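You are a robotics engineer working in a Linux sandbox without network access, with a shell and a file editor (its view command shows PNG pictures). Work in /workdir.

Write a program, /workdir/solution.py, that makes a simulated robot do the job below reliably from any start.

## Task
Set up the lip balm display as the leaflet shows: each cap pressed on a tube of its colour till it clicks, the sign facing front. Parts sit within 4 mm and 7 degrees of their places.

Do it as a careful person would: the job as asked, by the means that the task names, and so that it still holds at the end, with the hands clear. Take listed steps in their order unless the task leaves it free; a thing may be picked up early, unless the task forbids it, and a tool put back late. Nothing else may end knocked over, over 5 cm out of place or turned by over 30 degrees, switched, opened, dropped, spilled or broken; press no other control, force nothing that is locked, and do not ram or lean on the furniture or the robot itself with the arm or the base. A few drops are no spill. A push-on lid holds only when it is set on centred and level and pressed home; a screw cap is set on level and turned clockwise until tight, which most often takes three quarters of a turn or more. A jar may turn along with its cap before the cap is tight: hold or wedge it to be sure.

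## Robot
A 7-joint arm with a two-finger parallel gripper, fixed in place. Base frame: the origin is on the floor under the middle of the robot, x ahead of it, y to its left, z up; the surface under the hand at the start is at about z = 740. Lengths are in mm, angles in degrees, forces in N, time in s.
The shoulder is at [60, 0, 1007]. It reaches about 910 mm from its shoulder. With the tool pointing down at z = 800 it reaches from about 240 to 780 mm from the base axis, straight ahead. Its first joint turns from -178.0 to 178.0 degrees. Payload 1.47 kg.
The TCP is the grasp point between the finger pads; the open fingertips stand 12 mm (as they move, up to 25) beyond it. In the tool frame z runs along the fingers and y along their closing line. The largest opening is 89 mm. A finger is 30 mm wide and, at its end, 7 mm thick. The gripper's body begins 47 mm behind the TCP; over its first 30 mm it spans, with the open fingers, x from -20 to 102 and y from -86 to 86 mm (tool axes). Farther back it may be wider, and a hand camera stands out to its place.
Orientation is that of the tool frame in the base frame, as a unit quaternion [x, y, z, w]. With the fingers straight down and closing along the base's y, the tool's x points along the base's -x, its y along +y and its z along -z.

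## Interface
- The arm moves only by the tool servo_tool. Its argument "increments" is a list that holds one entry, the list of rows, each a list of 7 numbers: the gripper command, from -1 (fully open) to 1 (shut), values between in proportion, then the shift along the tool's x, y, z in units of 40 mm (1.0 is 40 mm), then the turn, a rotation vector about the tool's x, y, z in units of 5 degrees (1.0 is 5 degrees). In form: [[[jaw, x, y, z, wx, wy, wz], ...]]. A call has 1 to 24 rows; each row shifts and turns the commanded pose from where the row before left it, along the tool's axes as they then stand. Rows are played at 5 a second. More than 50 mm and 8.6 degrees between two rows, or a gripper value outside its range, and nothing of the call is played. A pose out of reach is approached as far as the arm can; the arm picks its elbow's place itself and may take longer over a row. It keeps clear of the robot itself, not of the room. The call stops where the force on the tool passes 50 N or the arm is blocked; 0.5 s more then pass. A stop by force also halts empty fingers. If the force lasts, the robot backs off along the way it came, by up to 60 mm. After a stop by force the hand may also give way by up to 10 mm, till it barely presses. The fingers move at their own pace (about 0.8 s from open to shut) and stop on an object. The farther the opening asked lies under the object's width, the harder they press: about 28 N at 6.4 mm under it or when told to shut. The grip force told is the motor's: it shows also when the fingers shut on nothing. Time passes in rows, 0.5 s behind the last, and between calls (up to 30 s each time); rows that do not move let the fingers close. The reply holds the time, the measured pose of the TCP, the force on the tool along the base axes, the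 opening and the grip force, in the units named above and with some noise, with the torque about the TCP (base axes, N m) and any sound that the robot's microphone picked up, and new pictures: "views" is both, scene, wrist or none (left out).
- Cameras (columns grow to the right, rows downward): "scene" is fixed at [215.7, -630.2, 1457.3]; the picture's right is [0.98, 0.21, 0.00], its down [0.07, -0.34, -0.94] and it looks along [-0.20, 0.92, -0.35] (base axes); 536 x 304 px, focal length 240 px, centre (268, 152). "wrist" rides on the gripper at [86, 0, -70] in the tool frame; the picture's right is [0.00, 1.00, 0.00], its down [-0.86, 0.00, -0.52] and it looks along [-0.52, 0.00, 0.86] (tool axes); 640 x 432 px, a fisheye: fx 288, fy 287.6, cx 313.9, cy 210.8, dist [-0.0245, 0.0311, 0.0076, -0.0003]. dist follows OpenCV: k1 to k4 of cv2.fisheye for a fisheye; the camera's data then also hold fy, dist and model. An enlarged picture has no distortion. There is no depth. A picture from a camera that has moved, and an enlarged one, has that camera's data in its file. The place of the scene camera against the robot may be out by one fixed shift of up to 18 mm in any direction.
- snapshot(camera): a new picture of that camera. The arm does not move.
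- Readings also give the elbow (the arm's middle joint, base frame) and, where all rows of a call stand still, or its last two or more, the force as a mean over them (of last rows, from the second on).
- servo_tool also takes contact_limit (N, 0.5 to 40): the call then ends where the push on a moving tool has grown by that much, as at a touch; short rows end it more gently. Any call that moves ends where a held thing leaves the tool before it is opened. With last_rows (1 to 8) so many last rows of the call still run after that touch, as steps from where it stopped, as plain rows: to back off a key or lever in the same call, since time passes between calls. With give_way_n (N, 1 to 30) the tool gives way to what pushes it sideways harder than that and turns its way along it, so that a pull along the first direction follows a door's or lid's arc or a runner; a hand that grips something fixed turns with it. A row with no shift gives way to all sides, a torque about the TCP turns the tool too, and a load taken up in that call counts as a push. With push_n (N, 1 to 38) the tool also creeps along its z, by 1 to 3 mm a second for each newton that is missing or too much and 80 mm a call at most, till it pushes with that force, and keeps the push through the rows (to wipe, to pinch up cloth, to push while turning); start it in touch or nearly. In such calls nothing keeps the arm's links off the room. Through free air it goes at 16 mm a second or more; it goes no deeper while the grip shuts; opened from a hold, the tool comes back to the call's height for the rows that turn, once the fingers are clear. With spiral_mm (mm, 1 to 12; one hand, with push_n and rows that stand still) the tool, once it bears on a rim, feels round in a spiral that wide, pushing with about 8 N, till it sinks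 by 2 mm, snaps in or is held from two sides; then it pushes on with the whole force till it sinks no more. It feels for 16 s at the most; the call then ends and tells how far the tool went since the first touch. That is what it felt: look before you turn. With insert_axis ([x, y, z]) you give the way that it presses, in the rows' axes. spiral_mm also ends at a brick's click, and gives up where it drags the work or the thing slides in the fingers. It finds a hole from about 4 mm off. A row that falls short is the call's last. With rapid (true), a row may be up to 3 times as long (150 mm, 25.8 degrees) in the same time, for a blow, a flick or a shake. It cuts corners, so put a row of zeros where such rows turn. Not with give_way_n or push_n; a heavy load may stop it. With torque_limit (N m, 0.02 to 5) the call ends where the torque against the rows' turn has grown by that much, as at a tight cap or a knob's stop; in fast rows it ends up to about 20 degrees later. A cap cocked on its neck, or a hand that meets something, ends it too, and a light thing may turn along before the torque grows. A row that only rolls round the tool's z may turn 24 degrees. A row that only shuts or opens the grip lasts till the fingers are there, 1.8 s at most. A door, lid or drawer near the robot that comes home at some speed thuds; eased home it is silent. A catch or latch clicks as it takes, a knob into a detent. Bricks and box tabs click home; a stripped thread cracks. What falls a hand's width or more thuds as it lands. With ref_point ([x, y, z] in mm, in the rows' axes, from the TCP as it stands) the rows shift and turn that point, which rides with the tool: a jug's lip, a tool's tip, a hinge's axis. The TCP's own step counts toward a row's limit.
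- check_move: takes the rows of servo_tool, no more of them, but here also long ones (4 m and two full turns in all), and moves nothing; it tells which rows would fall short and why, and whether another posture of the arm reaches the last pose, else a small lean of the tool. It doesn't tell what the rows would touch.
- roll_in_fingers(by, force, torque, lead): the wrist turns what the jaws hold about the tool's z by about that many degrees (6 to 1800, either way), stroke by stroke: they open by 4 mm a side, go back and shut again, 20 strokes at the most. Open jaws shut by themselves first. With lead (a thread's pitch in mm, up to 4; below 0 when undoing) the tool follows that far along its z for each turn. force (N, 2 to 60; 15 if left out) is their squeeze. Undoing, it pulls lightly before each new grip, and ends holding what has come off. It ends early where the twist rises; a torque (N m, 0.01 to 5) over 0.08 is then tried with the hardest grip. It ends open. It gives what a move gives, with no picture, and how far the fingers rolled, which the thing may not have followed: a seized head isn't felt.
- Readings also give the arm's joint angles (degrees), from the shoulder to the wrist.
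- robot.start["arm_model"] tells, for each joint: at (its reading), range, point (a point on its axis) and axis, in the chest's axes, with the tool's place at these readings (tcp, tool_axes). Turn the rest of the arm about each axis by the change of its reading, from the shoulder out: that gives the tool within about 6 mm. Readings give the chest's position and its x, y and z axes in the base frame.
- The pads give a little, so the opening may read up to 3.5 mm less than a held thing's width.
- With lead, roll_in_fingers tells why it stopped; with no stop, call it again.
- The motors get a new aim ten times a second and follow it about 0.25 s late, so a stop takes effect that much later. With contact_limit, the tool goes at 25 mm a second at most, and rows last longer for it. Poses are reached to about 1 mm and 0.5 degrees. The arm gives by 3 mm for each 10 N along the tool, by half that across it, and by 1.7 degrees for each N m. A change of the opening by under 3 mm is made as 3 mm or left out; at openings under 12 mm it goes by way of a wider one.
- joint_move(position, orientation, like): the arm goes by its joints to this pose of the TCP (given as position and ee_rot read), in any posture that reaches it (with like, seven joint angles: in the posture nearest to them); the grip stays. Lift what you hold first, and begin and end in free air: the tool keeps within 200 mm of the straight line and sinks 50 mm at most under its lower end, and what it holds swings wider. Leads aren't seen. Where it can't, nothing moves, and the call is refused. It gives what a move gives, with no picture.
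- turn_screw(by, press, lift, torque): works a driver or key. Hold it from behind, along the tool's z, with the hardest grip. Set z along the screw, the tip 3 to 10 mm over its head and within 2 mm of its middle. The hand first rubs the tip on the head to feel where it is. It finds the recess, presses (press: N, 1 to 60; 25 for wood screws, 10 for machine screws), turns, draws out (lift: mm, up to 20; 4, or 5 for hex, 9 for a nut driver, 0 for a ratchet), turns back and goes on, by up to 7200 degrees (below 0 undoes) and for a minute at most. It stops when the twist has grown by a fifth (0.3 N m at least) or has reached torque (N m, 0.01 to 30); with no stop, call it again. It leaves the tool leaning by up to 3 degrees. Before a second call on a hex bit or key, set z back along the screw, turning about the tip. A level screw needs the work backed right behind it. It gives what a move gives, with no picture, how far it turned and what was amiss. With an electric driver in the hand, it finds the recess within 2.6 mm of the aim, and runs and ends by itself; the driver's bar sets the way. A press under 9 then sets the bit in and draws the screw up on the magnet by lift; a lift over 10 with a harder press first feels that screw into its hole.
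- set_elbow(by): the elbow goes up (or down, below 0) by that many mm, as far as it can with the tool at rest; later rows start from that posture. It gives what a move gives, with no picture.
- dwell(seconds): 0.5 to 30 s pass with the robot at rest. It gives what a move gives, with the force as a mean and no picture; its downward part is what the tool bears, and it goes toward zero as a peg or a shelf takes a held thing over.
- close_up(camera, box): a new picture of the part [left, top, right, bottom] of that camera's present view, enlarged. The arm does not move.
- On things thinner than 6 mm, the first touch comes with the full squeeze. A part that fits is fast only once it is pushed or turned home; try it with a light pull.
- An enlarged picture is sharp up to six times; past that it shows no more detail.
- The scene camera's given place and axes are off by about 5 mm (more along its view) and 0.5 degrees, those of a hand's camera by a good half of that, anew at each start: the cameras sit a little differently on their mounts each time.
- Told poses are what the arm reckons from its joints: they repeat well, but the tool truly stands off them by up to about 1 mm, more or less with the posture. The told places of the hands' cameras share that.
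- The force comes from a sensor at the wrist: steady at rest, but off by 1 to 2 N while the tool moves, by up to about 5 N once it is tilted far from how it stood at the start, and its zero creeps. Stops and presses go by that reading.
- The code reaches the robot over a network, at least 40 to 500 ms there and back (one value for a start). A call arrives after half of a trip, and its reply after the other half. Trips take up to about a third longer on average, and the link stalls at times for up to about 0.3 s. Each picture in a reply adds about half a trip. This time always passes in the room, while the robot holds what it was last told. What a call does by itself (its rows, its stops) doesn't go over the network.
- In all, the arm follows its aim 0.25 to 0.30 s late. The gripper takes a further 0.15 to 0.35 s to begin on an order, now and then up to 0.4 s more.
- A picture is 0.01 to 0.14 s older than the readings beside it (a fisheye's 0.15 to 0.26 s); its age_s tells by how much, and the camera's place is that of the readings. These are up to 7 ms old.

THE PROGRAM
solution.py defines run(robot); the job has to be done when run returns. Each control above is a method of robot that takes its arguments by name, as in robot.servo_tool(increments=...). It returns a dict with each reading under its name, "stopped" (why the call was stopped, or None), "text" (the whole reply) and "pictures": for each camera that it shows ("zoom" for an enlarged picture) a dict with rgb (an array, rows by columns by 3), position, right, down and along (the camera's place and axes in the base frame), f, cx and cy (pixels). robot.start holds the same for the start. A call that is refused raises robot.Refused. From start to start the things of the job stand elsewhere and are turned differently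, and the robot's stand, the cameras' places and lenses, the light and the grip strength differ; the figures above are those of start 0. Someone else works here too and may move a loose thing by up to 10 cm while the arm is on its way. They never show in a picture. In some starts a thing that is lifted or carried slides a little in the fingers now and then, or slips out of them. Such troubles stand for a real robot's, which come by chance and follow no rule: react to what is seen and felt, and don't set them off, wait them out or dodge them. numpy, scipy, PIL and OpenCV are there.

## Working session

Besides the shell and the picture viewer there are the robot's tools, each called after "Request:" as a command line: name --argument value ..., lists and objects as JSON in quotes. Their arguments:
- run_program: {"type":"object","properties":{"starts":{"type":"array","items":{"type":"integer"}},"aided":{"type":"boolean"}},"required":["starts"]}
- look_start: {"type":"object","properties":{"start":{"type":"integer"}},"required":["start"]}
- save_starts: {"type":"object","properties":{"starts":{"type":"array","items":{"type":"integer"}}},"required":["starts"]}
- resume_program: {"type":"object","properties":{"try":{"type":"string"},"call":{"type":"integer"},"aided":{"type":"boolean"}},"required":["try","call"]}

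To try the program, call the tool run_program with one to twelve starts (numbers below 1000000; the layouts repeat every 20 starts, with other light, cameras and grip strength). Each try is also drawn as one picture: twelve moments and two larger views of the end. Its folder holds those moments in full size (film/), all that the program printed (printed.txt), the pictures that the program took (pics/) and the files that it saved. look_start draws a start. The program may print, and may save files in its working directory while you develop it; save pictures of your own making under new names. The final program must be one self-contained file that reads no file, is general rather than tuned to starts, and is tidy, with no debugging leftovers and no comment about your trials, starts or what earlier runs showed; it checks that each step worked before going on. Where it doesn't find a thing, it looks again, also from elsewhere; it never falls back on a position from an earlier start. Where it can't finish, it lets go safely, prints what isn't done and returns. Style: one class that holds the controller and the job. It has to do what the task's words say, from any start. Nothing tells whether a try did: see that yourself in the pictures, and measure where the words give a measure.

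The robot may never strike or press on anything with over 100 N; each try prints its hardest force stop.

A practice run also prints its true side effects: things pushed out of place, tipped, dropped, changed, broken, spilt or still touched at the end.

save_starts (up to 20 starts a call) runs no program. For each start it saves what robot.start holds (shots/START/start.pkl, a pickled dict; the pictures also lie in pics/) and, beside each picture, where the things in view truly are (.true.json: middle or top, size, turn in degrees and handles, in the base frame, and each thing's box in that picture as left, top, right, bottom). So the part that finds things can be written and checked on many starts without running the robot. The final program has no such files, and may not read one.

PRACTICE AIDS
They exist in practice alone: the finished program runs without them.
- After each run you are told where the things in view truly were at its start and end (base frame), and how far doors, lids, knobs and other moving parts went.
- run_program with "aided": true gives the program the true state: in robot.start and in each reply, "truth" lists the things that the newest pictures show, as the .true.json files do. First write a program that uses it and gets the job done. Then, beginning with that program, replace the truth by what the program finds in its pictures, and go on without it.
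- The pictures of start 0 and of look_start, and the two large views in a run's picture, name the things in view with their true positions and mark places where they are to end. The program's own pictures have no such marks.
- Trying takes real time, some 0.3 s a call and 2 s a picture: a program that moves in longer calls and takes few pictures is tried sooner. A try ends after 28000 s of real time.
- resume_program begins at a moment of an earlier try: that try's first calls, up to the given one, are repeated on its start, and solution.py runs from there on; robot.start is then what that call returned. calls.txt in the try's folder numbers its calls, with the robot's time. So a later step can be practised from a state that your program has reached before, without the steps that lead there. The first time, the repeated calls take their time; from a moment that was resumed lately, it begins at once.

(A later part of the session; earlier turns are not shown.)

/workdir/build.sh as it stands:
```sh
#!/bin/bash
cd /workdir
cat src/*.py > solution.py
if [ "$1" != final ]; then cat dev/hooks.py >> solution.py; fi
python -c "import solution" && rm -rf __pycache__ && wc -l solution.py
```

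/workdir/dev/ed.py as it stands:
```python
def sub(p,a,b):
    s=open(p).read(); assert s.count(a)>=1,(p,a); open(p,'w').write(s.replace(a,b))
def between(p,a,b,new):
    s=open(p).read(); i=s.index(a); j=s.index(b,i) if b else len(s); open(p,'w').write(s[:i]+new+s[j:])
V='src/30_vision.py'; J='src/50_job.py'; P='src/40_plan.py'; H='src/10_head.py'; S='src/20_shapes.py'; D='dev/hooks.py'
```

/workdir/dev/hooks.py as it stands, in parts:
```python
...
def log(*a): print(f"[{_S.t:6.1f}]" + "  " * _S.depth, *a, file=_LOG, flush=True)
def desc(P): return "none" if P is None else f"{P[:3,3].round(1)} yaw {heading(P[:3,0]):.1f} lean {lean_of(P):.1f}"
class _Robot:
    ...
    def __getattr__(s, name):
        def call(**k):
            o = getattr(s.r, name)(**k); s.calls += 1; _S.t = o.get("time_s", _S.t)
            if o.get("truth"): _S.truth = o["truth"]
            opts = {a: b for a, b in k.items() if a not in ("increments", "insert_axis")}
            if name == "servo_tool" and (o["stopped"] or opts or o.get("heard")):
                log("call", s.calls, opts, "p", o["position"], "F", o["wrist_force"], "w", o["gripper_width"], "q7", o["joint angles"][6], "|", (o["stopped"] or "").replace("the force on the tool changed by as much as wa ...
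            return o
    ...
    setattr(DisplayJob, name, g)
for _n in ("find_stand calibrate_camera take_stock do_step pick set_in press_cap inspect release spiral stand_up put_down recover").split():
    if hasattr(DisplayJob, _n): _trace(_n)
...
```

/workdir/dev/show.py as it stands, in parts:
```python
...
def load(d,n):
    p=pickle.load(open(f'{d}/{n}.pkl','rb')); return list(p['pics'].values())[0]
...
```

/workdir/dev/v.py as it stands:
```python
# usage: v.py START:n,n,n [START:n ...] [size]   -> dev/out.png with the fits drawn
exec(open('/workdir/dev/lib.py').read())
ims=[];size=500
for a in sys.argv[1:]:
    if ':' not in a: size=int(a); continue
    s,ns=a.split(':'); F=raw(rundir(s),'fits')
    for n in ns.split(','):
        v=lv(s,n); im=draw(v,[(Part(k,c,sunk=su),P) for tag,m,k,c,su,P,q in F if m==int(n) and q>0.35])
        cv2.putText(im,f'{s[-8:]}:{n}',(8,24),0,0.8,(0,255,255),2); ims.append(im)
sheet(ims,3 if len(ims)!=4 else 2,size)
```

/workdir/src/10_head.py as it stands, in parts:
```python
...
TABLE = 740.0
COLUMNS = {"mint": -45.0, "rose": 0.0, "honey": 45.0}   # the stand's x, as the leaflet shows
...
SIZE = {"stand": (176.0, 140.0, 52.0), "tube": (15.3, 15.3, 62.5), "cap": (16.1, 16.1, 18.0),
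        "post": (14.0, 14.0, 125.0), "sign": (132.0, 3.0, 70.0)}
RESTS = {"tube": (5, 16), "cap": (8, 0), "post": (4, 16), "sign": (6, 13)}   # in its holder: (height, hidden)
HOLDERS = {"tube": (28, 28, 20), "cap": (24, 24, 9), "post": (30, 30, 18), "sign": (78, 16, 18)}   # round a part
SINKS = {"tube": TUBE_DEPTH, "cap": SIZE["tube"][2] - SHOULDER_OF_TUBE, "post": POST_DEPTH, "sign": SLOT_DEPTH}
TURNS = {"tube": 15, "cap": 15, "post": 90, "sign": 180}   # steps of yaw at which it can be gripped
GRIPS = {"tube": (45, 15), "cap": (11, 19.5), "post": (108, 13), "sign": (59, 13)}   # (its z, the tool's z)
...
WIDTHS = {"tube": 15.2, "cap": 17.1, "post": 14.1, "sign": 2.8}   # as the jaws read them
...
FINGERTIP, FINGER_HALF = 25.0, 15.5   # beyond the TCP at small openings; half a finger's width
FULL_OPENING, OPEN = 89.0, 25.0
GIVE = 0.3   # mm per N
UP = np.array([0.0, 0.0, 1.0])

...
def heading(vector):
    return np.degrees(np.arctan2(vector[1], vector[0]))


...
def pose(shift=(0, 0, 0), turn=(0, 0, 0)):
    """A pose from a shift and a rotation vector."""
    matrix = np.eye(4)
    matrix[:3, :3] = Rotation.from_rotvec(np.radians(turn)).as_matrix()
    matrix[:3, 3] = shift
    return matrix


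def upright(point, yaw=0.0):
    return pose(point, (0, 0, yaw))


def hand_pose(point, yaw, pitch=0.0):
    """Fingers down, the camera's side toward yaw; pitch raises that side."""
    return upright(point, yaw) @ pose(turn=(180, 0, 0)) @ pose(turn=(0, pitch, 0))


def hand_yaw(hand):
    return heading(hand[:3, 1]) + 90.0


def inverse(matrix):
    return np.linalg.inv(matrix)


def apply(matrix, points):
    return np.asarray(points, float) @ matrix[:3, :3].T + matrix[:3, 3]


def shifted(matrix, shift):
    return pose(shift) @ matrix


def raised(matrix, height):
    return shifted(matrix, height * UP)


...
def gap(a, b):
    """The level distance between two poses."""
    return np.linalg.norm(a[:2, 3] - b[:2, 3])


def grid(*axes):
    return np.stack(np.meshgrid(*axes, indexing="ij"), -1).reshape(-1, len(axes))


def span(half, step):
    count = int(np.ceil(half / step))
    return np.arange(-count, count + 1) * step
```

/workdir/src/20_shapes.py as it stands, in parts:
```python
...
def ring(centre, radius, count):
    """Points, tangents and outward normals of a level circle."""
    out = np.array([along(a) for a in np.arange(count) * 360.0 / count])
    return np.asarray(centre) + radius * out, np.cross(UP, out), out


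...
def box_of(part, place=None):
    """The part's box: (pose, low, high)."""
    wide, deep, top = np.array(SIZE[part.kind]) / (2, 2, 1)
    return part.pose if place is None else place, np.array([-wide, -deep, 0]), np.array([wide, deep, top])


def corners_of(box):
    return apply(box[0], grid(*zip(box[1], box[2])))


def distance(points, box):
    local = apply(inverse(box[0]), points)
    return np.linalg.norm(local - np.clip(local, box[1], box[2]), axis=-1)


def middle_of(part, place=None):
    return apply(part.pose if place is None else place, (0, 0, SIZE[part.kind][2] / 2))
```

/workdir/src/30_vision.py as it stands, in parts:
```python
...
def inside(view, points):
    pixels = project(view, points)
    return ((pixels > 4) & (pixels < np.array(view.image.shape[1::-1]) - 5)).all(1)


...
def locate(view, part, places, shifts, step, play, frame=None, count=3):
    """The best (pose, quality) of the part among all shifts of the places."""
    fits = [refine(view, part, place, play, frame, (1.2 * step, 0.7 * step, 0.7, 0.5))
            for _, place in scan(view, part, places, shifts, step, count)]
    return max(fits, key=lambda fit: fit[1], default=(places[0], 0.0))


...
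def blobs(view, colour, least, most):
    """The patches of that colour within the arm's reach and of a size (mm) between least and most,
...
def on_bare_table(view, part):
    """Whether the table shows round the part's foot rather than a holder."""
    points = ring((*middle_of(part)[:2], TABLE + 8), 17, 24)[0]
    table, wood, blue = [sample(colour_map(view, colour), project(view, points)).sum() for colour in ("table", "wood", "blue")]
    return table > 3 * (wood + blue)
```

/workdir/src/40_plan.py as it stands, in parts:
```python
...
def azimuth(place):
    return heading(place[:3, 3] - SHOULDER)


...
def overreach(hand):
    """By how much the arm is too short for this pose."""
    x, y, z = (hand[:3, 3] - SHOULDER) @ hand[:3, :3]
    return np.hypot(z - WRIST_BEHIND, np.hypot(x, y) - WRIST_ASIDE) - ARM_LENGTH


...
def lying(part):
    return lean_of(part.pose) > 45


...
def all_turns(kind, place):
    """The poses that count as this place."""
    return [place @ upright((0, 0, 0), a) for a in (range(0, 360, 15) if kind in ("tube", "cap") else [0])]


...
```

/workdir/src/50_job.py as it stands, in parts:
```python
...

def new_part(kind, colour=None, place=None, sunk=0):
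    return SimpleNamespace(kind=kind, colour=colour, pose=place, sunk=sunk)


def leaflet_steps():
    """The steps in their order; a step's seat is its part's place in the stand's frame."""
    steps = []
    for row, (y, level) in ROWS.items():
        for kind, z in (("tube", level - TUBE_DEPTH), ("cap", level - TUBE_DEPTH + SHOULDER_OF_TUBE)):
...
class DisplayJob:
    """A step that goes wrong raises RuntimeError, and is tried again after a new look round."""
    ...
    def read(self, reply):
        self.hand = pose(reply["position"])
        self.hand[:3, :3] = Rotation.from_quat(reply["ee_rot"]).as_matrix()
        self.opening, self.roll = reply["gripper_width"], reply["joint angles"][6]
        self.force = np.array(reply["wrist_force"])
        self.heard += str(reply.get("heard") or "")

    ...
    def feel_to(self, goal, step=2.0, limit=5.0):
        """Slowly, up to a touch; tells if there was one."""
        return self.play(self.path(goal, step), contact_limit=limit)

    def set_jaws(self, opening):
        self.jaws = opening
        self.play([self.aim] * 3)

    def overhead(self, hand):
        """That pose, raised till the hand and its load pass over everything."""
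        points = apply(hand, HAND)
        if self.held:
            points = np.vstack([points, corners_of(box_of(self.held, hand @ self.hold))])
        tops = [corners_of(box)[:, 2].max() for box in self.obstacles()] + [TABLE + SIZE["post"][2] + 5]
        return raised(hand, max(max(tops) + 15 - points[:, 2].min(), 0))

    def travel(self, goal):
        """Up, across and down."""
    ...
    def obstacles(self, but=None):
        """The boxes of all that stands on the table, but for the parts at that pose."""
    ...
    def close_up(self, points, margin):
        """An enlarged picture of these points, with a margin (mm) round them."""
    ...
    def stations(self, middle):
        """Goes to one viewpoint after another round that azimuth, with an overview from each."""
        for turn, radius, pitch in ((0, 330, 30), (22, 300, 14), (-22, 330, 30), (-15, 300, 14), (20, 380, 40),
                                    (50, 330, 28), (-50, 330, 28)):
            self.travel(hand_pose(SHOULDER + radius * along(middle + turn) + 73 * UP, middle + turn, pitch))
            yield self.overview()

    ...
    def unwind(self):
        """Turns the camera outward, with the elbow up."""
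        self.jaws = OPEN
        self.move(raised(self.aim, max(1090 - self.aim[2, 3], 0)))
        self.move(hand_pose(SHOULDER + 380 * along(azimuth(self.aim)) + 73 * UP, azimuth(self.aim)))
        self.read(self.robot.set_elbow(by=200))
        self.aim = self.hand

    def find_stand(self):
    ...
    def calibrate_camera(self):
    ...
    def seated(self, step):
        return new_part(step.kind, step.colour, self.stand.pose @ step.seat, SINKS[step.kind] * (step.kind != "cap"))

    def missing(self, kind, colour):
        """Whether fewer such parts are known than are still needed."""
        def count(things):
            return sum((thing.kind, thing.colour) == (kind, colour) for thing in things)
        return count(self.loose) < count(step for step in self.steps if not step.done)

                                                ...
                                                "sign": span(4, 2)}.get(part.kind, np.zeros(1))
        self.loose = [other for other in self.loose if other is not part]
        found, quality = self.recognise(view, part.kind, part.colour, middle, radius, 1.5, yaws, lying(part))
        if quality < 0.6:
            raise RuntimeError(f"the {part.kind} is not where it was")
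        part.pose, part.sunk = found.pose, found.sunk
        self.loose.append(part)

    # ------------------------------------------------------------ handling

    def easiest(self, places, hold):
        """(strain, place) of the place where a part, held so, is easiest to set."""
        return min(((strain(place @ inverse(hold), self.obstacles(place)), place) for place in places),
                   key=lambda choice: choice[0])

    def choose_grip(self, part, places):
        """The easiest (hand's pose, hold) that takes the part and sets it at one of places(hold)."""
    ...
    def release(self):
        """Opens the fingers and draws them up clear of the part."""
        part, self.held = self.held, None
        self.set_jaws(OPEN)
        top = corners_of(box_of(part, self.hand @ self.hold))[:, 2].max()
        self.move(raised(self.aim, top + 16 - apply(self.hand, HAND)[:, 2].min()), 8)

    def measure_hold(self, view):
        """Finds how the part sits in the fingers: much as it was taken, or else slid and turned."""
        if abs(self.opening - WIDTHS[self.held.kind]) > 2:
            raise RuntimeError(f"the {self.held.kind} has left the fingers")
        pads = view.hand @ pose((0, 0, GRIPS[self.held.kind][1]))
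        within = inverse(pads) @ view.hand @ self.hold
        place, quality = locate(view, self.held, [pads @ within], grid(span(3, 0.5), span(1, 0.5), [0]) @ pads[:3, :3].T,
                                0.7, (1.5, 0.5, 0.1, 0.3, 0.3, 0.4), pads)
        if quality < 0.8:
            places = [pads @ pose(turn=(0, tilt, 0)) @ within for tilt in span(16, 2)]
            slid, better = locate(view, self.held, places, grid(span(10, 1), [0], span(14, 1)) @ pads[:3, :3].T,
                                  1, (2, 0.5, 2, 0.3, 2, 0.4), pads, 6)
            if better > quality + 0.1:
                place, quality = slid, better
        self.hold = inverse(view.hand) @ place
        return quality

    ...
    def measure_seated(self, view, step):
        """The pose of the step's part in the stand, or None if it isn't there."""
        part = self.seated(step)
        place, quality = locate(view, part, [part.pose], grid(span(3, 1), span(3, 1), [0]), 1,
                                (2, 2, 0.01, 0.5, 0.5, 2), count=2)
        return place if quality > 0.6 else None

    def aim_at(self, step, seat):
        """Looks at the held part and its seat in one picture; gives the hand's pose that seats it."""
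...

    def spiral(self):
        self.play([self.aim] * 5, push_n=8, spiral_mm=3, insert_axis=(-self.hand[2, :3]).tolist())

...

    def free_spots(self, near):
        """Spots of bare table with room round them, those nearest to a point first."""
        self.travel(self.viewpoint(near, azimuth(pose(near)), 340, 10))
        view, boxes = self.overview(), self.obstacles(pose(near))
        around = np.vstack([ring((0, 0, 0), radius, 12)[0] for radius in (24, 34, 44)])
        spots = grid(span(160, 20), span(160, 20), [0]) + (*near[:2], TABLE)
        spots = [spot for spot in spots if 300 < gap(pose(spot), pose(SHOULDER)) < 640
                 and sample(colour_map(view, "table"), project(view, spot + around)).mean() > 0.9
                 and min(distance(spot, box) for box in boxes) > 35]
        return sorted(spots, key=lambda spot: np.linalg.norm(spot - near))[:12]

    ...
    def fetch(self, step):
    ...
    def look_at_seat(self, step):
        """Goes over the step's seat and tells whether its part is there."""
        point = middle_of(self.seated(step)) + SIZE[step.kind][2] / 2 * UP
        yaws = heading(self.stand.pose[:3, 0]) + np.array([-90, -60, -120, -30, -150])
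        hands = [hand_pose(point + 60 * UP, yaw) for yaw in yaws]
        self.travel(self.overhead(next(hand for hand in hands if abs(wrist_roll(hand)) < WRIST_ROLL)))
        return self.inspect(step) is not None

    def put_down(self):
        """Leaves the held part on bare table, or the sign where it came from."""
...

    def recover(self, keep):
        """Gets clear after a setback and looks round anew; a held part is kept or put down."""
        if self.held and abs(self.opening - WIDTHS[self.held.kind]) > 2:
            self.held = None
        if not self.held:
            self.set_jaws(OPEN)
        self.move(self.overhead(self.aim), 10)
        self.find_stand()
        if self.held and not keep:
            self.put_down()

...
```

```bash
cd /workdir; d=runs/018_start26; sed -n '/160.3.*take_stock/,/set_in/p' $d/log.txt | grep -E "tube honey|> |call" | cut -c1-170 | awk '{$1=$1};1' | tail -14; python dev/v.py 26:42,69,89,90,10 22:88 520; python - <<'EOF'
import pickle
for n in (42,69,89):
    print([(t['name'],t['centre'],t['tilt']) for t in pickle.load(open(f'/workdir/runs/018_start26/v{n:03d}.pkl','rb'))['truth'] if 'honey' in t['name']])
EOF
```

```text
[ 165.3] loc v50 tube honey [ 801.4 -151.8 752.7] yaw 167.6 lean 90.0 q 0.34 err [370.9 -54. -50.3] tilt 0 yaw -169.0
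[ 165.3] loc v49 tube honey [750.6 21.4 752.6] yaw -179.6 lean 90.0 q 0.35 err [365.8 -72.4 -23.4] tilt 0 yaw -42.0
[ 165.3] loc v51 tube honey [-31.2 0. 752.6] yaw 0.0 lean 90.0 q 0.00
[ 165.3] loc v58 tube honey [893.9 37.8 752.6] yaw -108.6 lean 90.0 q 0.40 err [487.9 -26.5 -23.4] tilt 0 yaw -42.0
[ 165.3] loc v58 tube honey [898.7 33.2 747.6] yaw 71.6 lean 90.0 q 0.36 err [492.7 -31.2 -28.4] tilt 0 yaw -42.0
[ 192.2] loc v69 tube honey [331.2 3.6 745. ] yaw -0.0 lean 0.3 q 0.80 err [1.1 0.5 5.2] tilt 0 yaw -70.0
[ 192.2] loc v69 tube honey [329.8 3.1 740. ] yaw -0.0 lean 0.0 q 0.83 err [-0.2 0.1 0.2] tilt 0 yaw -70.0
[ 219.6] > pick tube call 152
[ 227.8] loc v89 tube honey [330.1 4.7 745. ] yaw -0.0 lean 0.7 q 0.96 err [0.1 2.1 5.2] tilt 0 yaw -70.0
[ 227.8] loc v89 tube honey [330.1 3.2 740. ] yaw 3.1 lean 0.0 q 0.92 err [0.1 0.2 0.3] tilt 0 yaw -70.0
[ 236.7] loc v90 tube honey [329.7 1.8 745. ] yaw 10.2 lean 1.1 q 0.72 err [-0.1 -1.8 5.2] tilt 0 yaw -70.0
[ 236.7] loc v90 tube honey [329.9 4.1 740. ] yaw 3.1 lean 0.0 q 0.81 err [-0.1 1.1 0.3] tilt 0 yaw -70.0
[ 241.1] call 161 {'contact_limit': 5.0} p [330.4, 4.1, 799.4] F [0.3, 0.8, -0.2] w 24.8 q7 119.7 | |
[ 244.0] > set_in honey tube of the back row call 163
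[('honey lip balm', [410.0, 140.0, 776.0], 0), ('honey lip balm', [330.0, 3.0, 771.0], 0)]
[('honey lip balm', [410.0, 140.0, 776.0], 0), ('honey lip balm', [330.0, 3.0, 771.0], 0)]
[('honey lip balm', [410.0, 140.0, 776.0], 0), ('honey lip balm', [330.0, 3.0, 771.0], 0)]
```

View /workdir/dev/out.png

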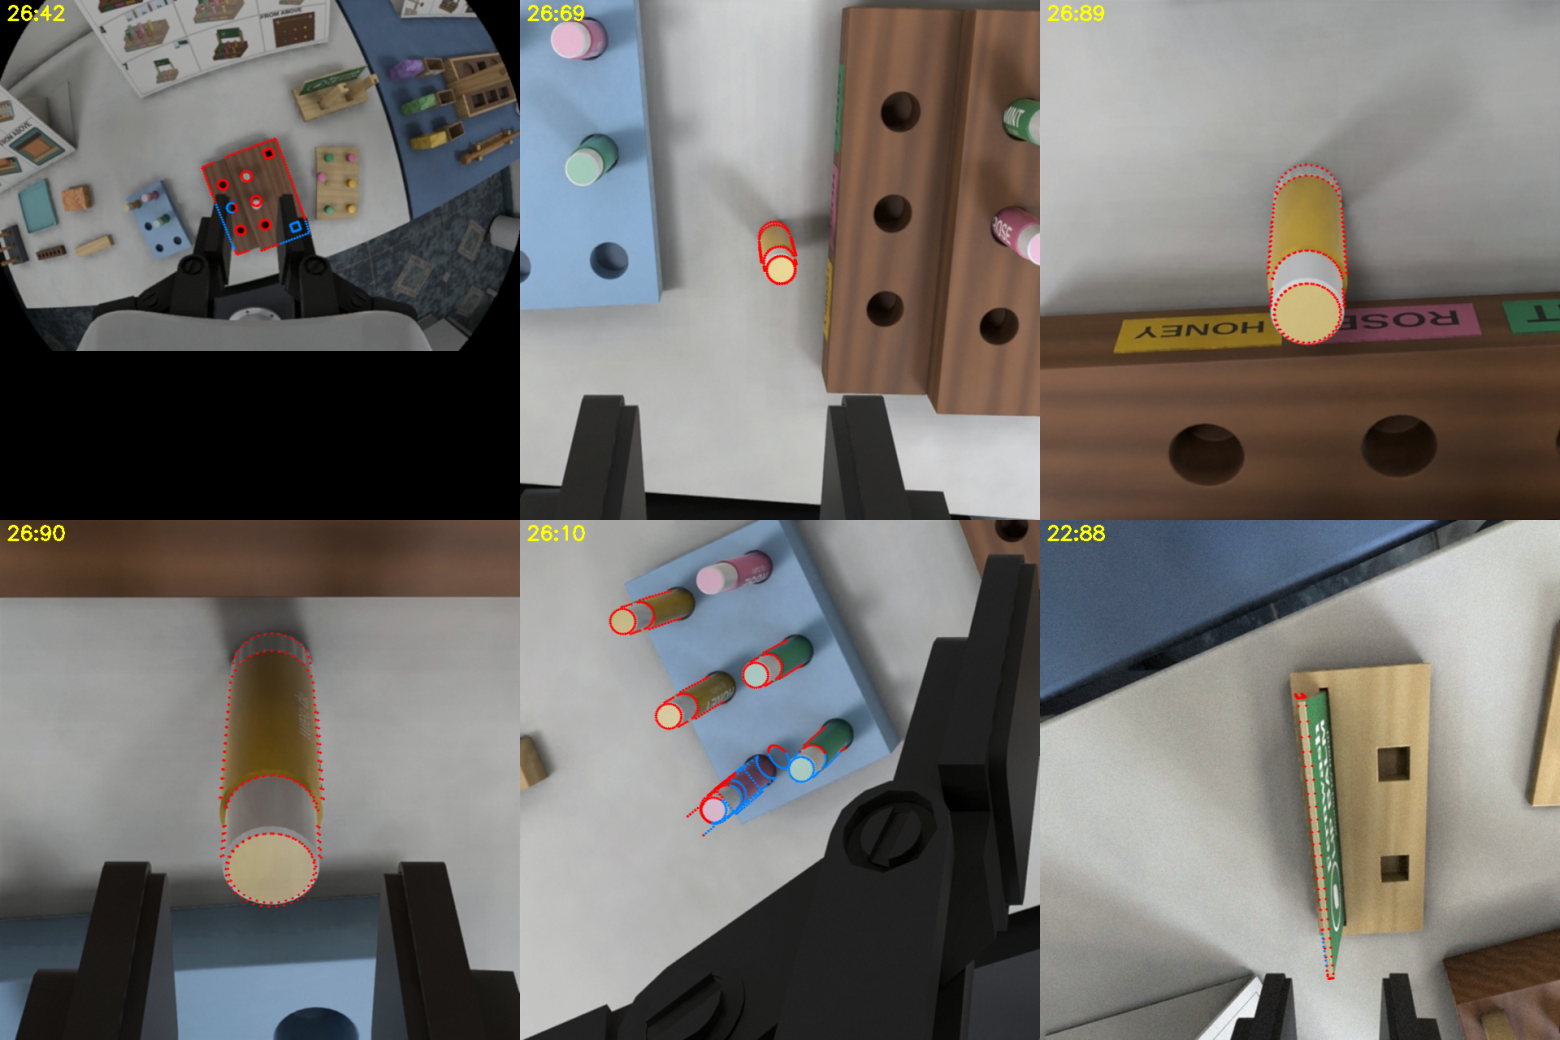

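```bash
cd /workdir; cp -r src /tmp/src_v1; python - <<'EOF'
exec(open('dev/ed.py').read())
sub(J,'''def new_part(kind, colour=None, place=None, sunk=0):
    return SimpleNamespace(kind=kind, colour=colour, pose=place, sunk=sunk)
''','''def new_part(kind, colour=None, place=None, sunk=0):
    """sunk is how much of its foot is hidden in a hole, quality how well it fitted the picture."""
    return SimpleNamespace(kind=kind, colour=colour, pose=place, sunk=sunk, quality=0.0)


def alike(a, b):
    return (a.kind, a.colour) == (b.kind, b.colour)
''')
between(J,'    def missing(self','    # ------------------------------------------------------------ handling','''    def missing(self, sort):
        """Whether fewer such parts are known than are still needed."""
        return sum(alike(part, sort) for part in self.loose) < sum(alike(step, sort) and not step.done for step in self.steps)

    def recognise(self, view, sort, spot, radius, step, others, yaws=None, fallen=False):
        """The part of that sort which fits best at rest within radius of the spot, clear of the others."""
        kind, part = sort.kind, new_part(sort.kind, sort.colour)
        shifts = grid(span(radius, step), span(radius, step), [0]) + (*spot[:2], 0)
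        for other in others:
            shifts = shifts[distance(shifts + apply(other.pose, (0, 0, 9))[2] * UP, box_of(other)) > 5]
        wide, _, top = SIZE[kind]
        tilts = [pose(turn=(lean, 0, 0)) for lean in ((-4, 4) if kind == "sign" else (0,))]
        if fallen:
            tilts = [pose((-top / 2, 0, wide / 2), (0, 90, 0))]
        if yaws is None and kind == "sign":
            yaws = heading(spot - view.camera[:3, 3]) - 90 + span(76, 4)
        elif yaws is None:
            yaws = range(0, 360, 12) if fallen or kind == "post" else [0]
        for level, part.sunk in ((RESTS[kind][0], RESTS[kind][1] * (not fallen)), (0, 0)) if len(shifts) else ():
            places = [upright((0, 0, TABLE + level), yaw) @ tilt for yaw in yaws for tilt in tilts]
            lean = 1.5 if part.sunk else 0.01
            part.pose, part.quality = locate(view, part, places, shifts, step, (4, 4, 0.01, lean, lean, 6))
            if part.quality < 0.3 or kind == "sign" or not on_bare_table(view, part):
                break
        return part

    def finds(self, overview, views, sort, fallen):
        """What might be parts of that sort at the overview's patches of its colour; views gathers
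        the close-ups taken for it."""
        shade, least, most, radius = PATCHES[sort.kind]
        near = [part.pose for part in self.loose if part.kind == "sign" and sort.kind == "post"] + [self.stand.pose]
        tall = [box for box in self.obstacles() if box[2][2] > 25 and sort.colour]
        found = []
        for spot in sorted(blobs(overview, shade or sort.colour, least, most), key=lambda spot: gap(pose(spot), near[0])):
            if gap(pose(spot), self.stand.pose) > KIT_RADIUS or any(distance(spot, box) < 8 for box in tall):
                continue
            for _ in range(3):
                if not self.missing(sort):
                    return
                rim = ring(spot, radius + 15, 8)[0]
                if not any(inside(view, rim).all() for view in views):
                    views.append(self.close_up(spot, 115))
                view = next((view for view in views if inside(view, rim).all()), views[-1])
                part = self.recognise(view, sort, spot, radius, 2.5, self.loose + found, fallen=fallen)
                if part.quality < 0.5:
                    break
                found.append(part)
                yield part

    def take_stock(self):
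        """Finds the loose parts, from one viewpoint after another till none is missing. A part that
        lies or fits poorly counts once it has shown at the same place from two viewpoints."""
        self.loose, hunches = [], []
        sorts = [new_part(kind, colour) for kind in ("tube", "cap") for colour in COLUMNS] + [new_part("sign"), new_part("post")]
        for count, overview in enumerate(self.stations(azimuth(self.stand.pose))):
            views, earlier = [], list(hunches)
            for fallen, sort in [(False, sort) for sort in sorts] + [(True, sort) for sort in sorts if count]:
                for part in self.finds(overview, views, sort, fallen):
                    twins = [other for other in earlier if alike(other, part) and lying(other) == fallen
                             and np.linalg.norm(middle_of(other) - middle_of(part)) < 3 + SIZE[part.kind][2] / 15]
                    if part.quality > 0.82 and not fallen or any(part.quality + twin.quality > 1.3 for twin in twins):
                        self.loose.append(max(twins + [part], key=lambda part: part.quality))
                    else:
                        hunches.append(part)
            if not any(self.missing(sort) for sort in sorts):
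                break
        for part in self.loose:
            place = upright((*part.pose[:2, 3], TABLE), heading(part.pose[:3, 0]))
            if part.pose[2, 3] > TABLE + 2 and not lying(part) and all(gap(place, box[0]) > 8 for box in self.holders):
                self.holders.append((place, np.multiply(HOLDERS[part.kind], (-1, -1, 0)), HOLDERS[part.kind]))

    def sight(self, part, radius):
        """Looks at a loose part again and puts its pose right."""
        view = self.close_up(corners_of(box_of(part)), radius + 8)
        middle = apply(part.pose, (0, 0, SIZE[part.kind][2] / 2 * lying(part)))
        if lying(part):
            yaws = heading(part.pose[:3, 2]) + span(12, 6)
        else:
            yaws = heading(part.pose[:3, 0]) + {"post": grid(range(0, 360, 90), span(6, 6)).sum(1),
                                                "sign": span(8, 2)}.get(part.kind, np.zeros(1))
        others = [other for other in self.loose if other is not part]
        found = self.recognise(view, part, middle, radius, 1.5, others, yaws, lying(part))
        if found.quality < 0.6:
            raise RuntimeError(f"the {part.kind} is not where it was")
        part.pose, part.sunk = found.pose, found.sunk

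''')
sub(H,'''TURNS = {''','''PATCHES = {"tube": (None, 5, 45, 24), "cap": (None, 5, 45, 24),   # (colour, least and most size, radius)
           "post": ("wood", 18, 150, 80), "sign": ("mint", 22, 110, 60)}
KIT_RADIUS = 500.0   # round the stand
TURNS = {''')
sub(J,'''        return place if quality > 0.6 else None
''','''        return place if quality > (0.75 if part.colour else 0.55) else None
''')
between(J,'    def spiral(self)','    def free_spots(','''    def find_hole(self, goal, depth):
        """Tries the held part at goal, then at points round it, till it sinks in; tells if it did."""
        self.move(raised(goal, depth + 4), 8)
        for offset in np.vstack([np.zeros(3), ring((0, 0, 0), 0.8, 6)[0], ring((0, 0, 0), 1.6, 10)[0], ring((0, 0, 0), 2.4, 12)[0]]):
            aim = shifted(goal, offset)
            if offset.any():
                self.move(raised(aim, self.hand[2, 3] + 2.5 - aim[2, 3]))
            self.feel_to(raised(aim, -3))
            if self.hand[2, 3] - goal[2, 3] < depth / 2:
                return True
            self.check_hold()
        return False

    def set_in(self, step):
        """Sets the held part into its seat and lets go of it; tells if it was felt to be home."""
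        depth = SINKS[step.kind]
        seat = self.easiest(all_turns(step.kind, self.seated(step).pose), self.hold)[1]
        goal = seat @ inverse(self.hold)
        self.travel(raised(goal, depth + 20))
        for _ in range(2):
            goal = self.aim_at(step, seat)
            if self.find_hole(goal, depth):
                home = abs(self.hand[2, 3] - goal[2, 3]) < 2.5
                self.release()
                return home
            self.move(raised(self.aim, goal[2, 3] + depth + 20 - self.aim[2, 3]), 8)
        raise RuntimeError(f"the {step.kind} won't go in")

    def press_home(self, step, place):
        """Presses the part down with the shut fingertips, a cap till it clicks, and checks its height."""
        top = apply(place, (0, 0, SIZE[step.kind][2]))
        touch = hand_pose(top + FINGERTIP * UP, hand_yaw(self.hand))
        self.move(raised(touch, 16))
        self.set_jaws(0)
        for force in (20, 26, 32) if step.kind == "cap" else (8,):
            self.move(raised(touch, 5 if step.kind == "cap" else 14), 5)
            self.feel_to(raised(touch, -GIVE * force - 3), 1, force)
            if "snap" in self.heard:
                break
        height = self.hand[2, 3] - touch[2, 3]
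        self.move(raised(touch, 20), 8)
        self.set_jaws(OPEN)
        if height > 3.5:
            raise RuntimeError(f"the {step.kind} stands {height:.0f} mm too high")

    def inspect(self, step):
        """The part's pose in its seat, seen from above, or None if it isn't there."""
        return self.measure_seated(self.close_up(corners_of(box_of(self.seated(step))), 15), step)

''')
sub(J,'''        if abs(self.opening - WIDTHS[self.held.kind]) > 2:
            raise RuntimeError(f"the {self.held.kind} has left the fingers")
        pads''','''        self.check_hold()
        pads''')
sub(J,'''    def measure_hold(self''','''    def holding(self):
        return self.held is not None and abs(self.opening - WIDTHS[self.held.kind]) < 2

    def check_hold(self):
        if not self.holding():
            raise RuntimeError(f"the {self.held.kind} has left the fingers")

    def measure_hold(self''')
between(J,'    def recover(self',None,'''    # ------------------------------------------------------------ the job

    def get_clear(self):
        """Rises over everything, with open fingers unless they hold a part."""
        if not self.holding():
            self.held = None
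            self.set_jaws(OPEN)
        self.move(self.overhead(self.aim), 10)

    def prepare(self, attempt):
        if not attempt:
            self.unwind()
        self.find_stand()
        self.calibrate_camera()
        self.take_stock()

    def do_step(self, step, attempt):
        """On a later attempt it first finds out how things stand; every second time, a part that is
        still held is put down and taken anew."""
        home = False
        if attempt:
            self.find_stand()
        else:
            self.heard = ""
        if self.held and attempt % 2 == 0:
            self.put_down()
        if self.held or not (attempt and self.look_at_seat(step)):
            if attempt and not self.held:
                self.take_stock()
            if not self.held:
                self.fetch(step)
            home = self.set_in(step)
        place = self.inspect(step)
        if place is None:
            raise RuntimeError(f"the {step.kind} is not in its place")
        if "snap" not in self.heard if step.kind == "cap" else not home:
            self.press_home(step, place)
        if step.kind == "cap" and "snap" not in self.heard:
            if attempt < 2:
                raise RuntimeError("the cap did not click")
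            print(f"{step.name}: it is down as far as it goes, but no click was heard")
        step.done = True

    def persist(self, name, action, *arguments):
        """Tries the action again after each setback; tells whether it came to its end."""
        for attempt in range(ATTEMPTS):
            try:
                if attempt:
                    self.get_clear()
                action(*arguments, attempt)
                return True
            except (RuntimeError, self.robot.Refused) as setback:
                print(f"{name}: {setback}")
                self.aim = self.hand if isinstance(setback, self.robot.Refused) else self.aim
        return False

    def withdraw(self, attempt):
        if self.held:
            self.put_down()
        self.travel(raised(self.overhead(self.aim), 40))

    def run(self):
        if self.persist("looking round", self.prepare):
            for step in self.steps:
                if not self.persist(step.name, self.do_step, step):
                    break
        self.persist("withdrawing", self.withdraw)
        undone = [step.name for step in self.steps if not step.done]
        print("Not done: " + ", ".join(undone) if undone else "The display is set up.")


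def run(robot):
    DisplayJob(robot).run()
''')
sub(H,'UP = np.array','ATTEMPTS = 6\nUP = np.array')
sub(D,'press_cap inspect release spiral stand_up put_down recover','press_home inspect release find_hole stand_up put_down get_clear withdraw')
open(D,'a').write('''
_mv = DisplayJob.move
def move(self, goal, *a):
    start = self.aim
    try: return _mv(self, goal, *a)
    except RuntimeError:
        log("move from", desc(start), "to", desc(goal), "at", desc(self.hand), "over", round(overreach(self.hand)), _S.last["joint angles"], _S.last["elbow"], _S.last["text"][:400].replace("\\n", " ")); raise
DisplayJob.move = move
''')
sub(D,'s.calls += 1; _S.t','s.calls += 1; _S.last = o; _S.t')
sub(J,'''[(True, sort) for sort in sorts if count]''','''[(True, sort) for sort in sorts if count and sort.kind != "sign"]''')
EOF
./build.sh
cat > dev/sum.py <<'EOF'
# per run: pecks, presses, setbacks, stand shift
import re,sys,glob
for d in sorted(sum([glob.glob(f'runs/{p}*') for p in sys.argv[1:]],[])):
    L=open(d+'/log.txt').read().splitlines(); out=[]; mode=None
    for l in L:
        m=re.search(r'> (\w+) ?(.*) call',l)
        if m:
            mode=m.group(1)
            if mode=='find_hole': out.append([kind,0])
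            if mode=='press_home': out.append(['!',0])
            if mode=='set_in': kind=[k for k in ('tube','cap','post','sign') if k in m.group(2)][0][0]
        elif 'contact_limit' in l and mode in('find_hole','press_home'): out[-1][1]+=1
    first=[l for l in L if 'do_step' in l]
    print(d[5:],' '.join(f'{k}{n}' for k,n in out),'| stock',first[0].split()[-1] if first else '-','|',L[-1])
    for l in L:
        if 'move from' in l or 'left the tool |' in l or 'thud' in l: print('     ',re.sub(r'\s+',' ',l)[:520])
EOF
```

```text
1276 solution.py
```

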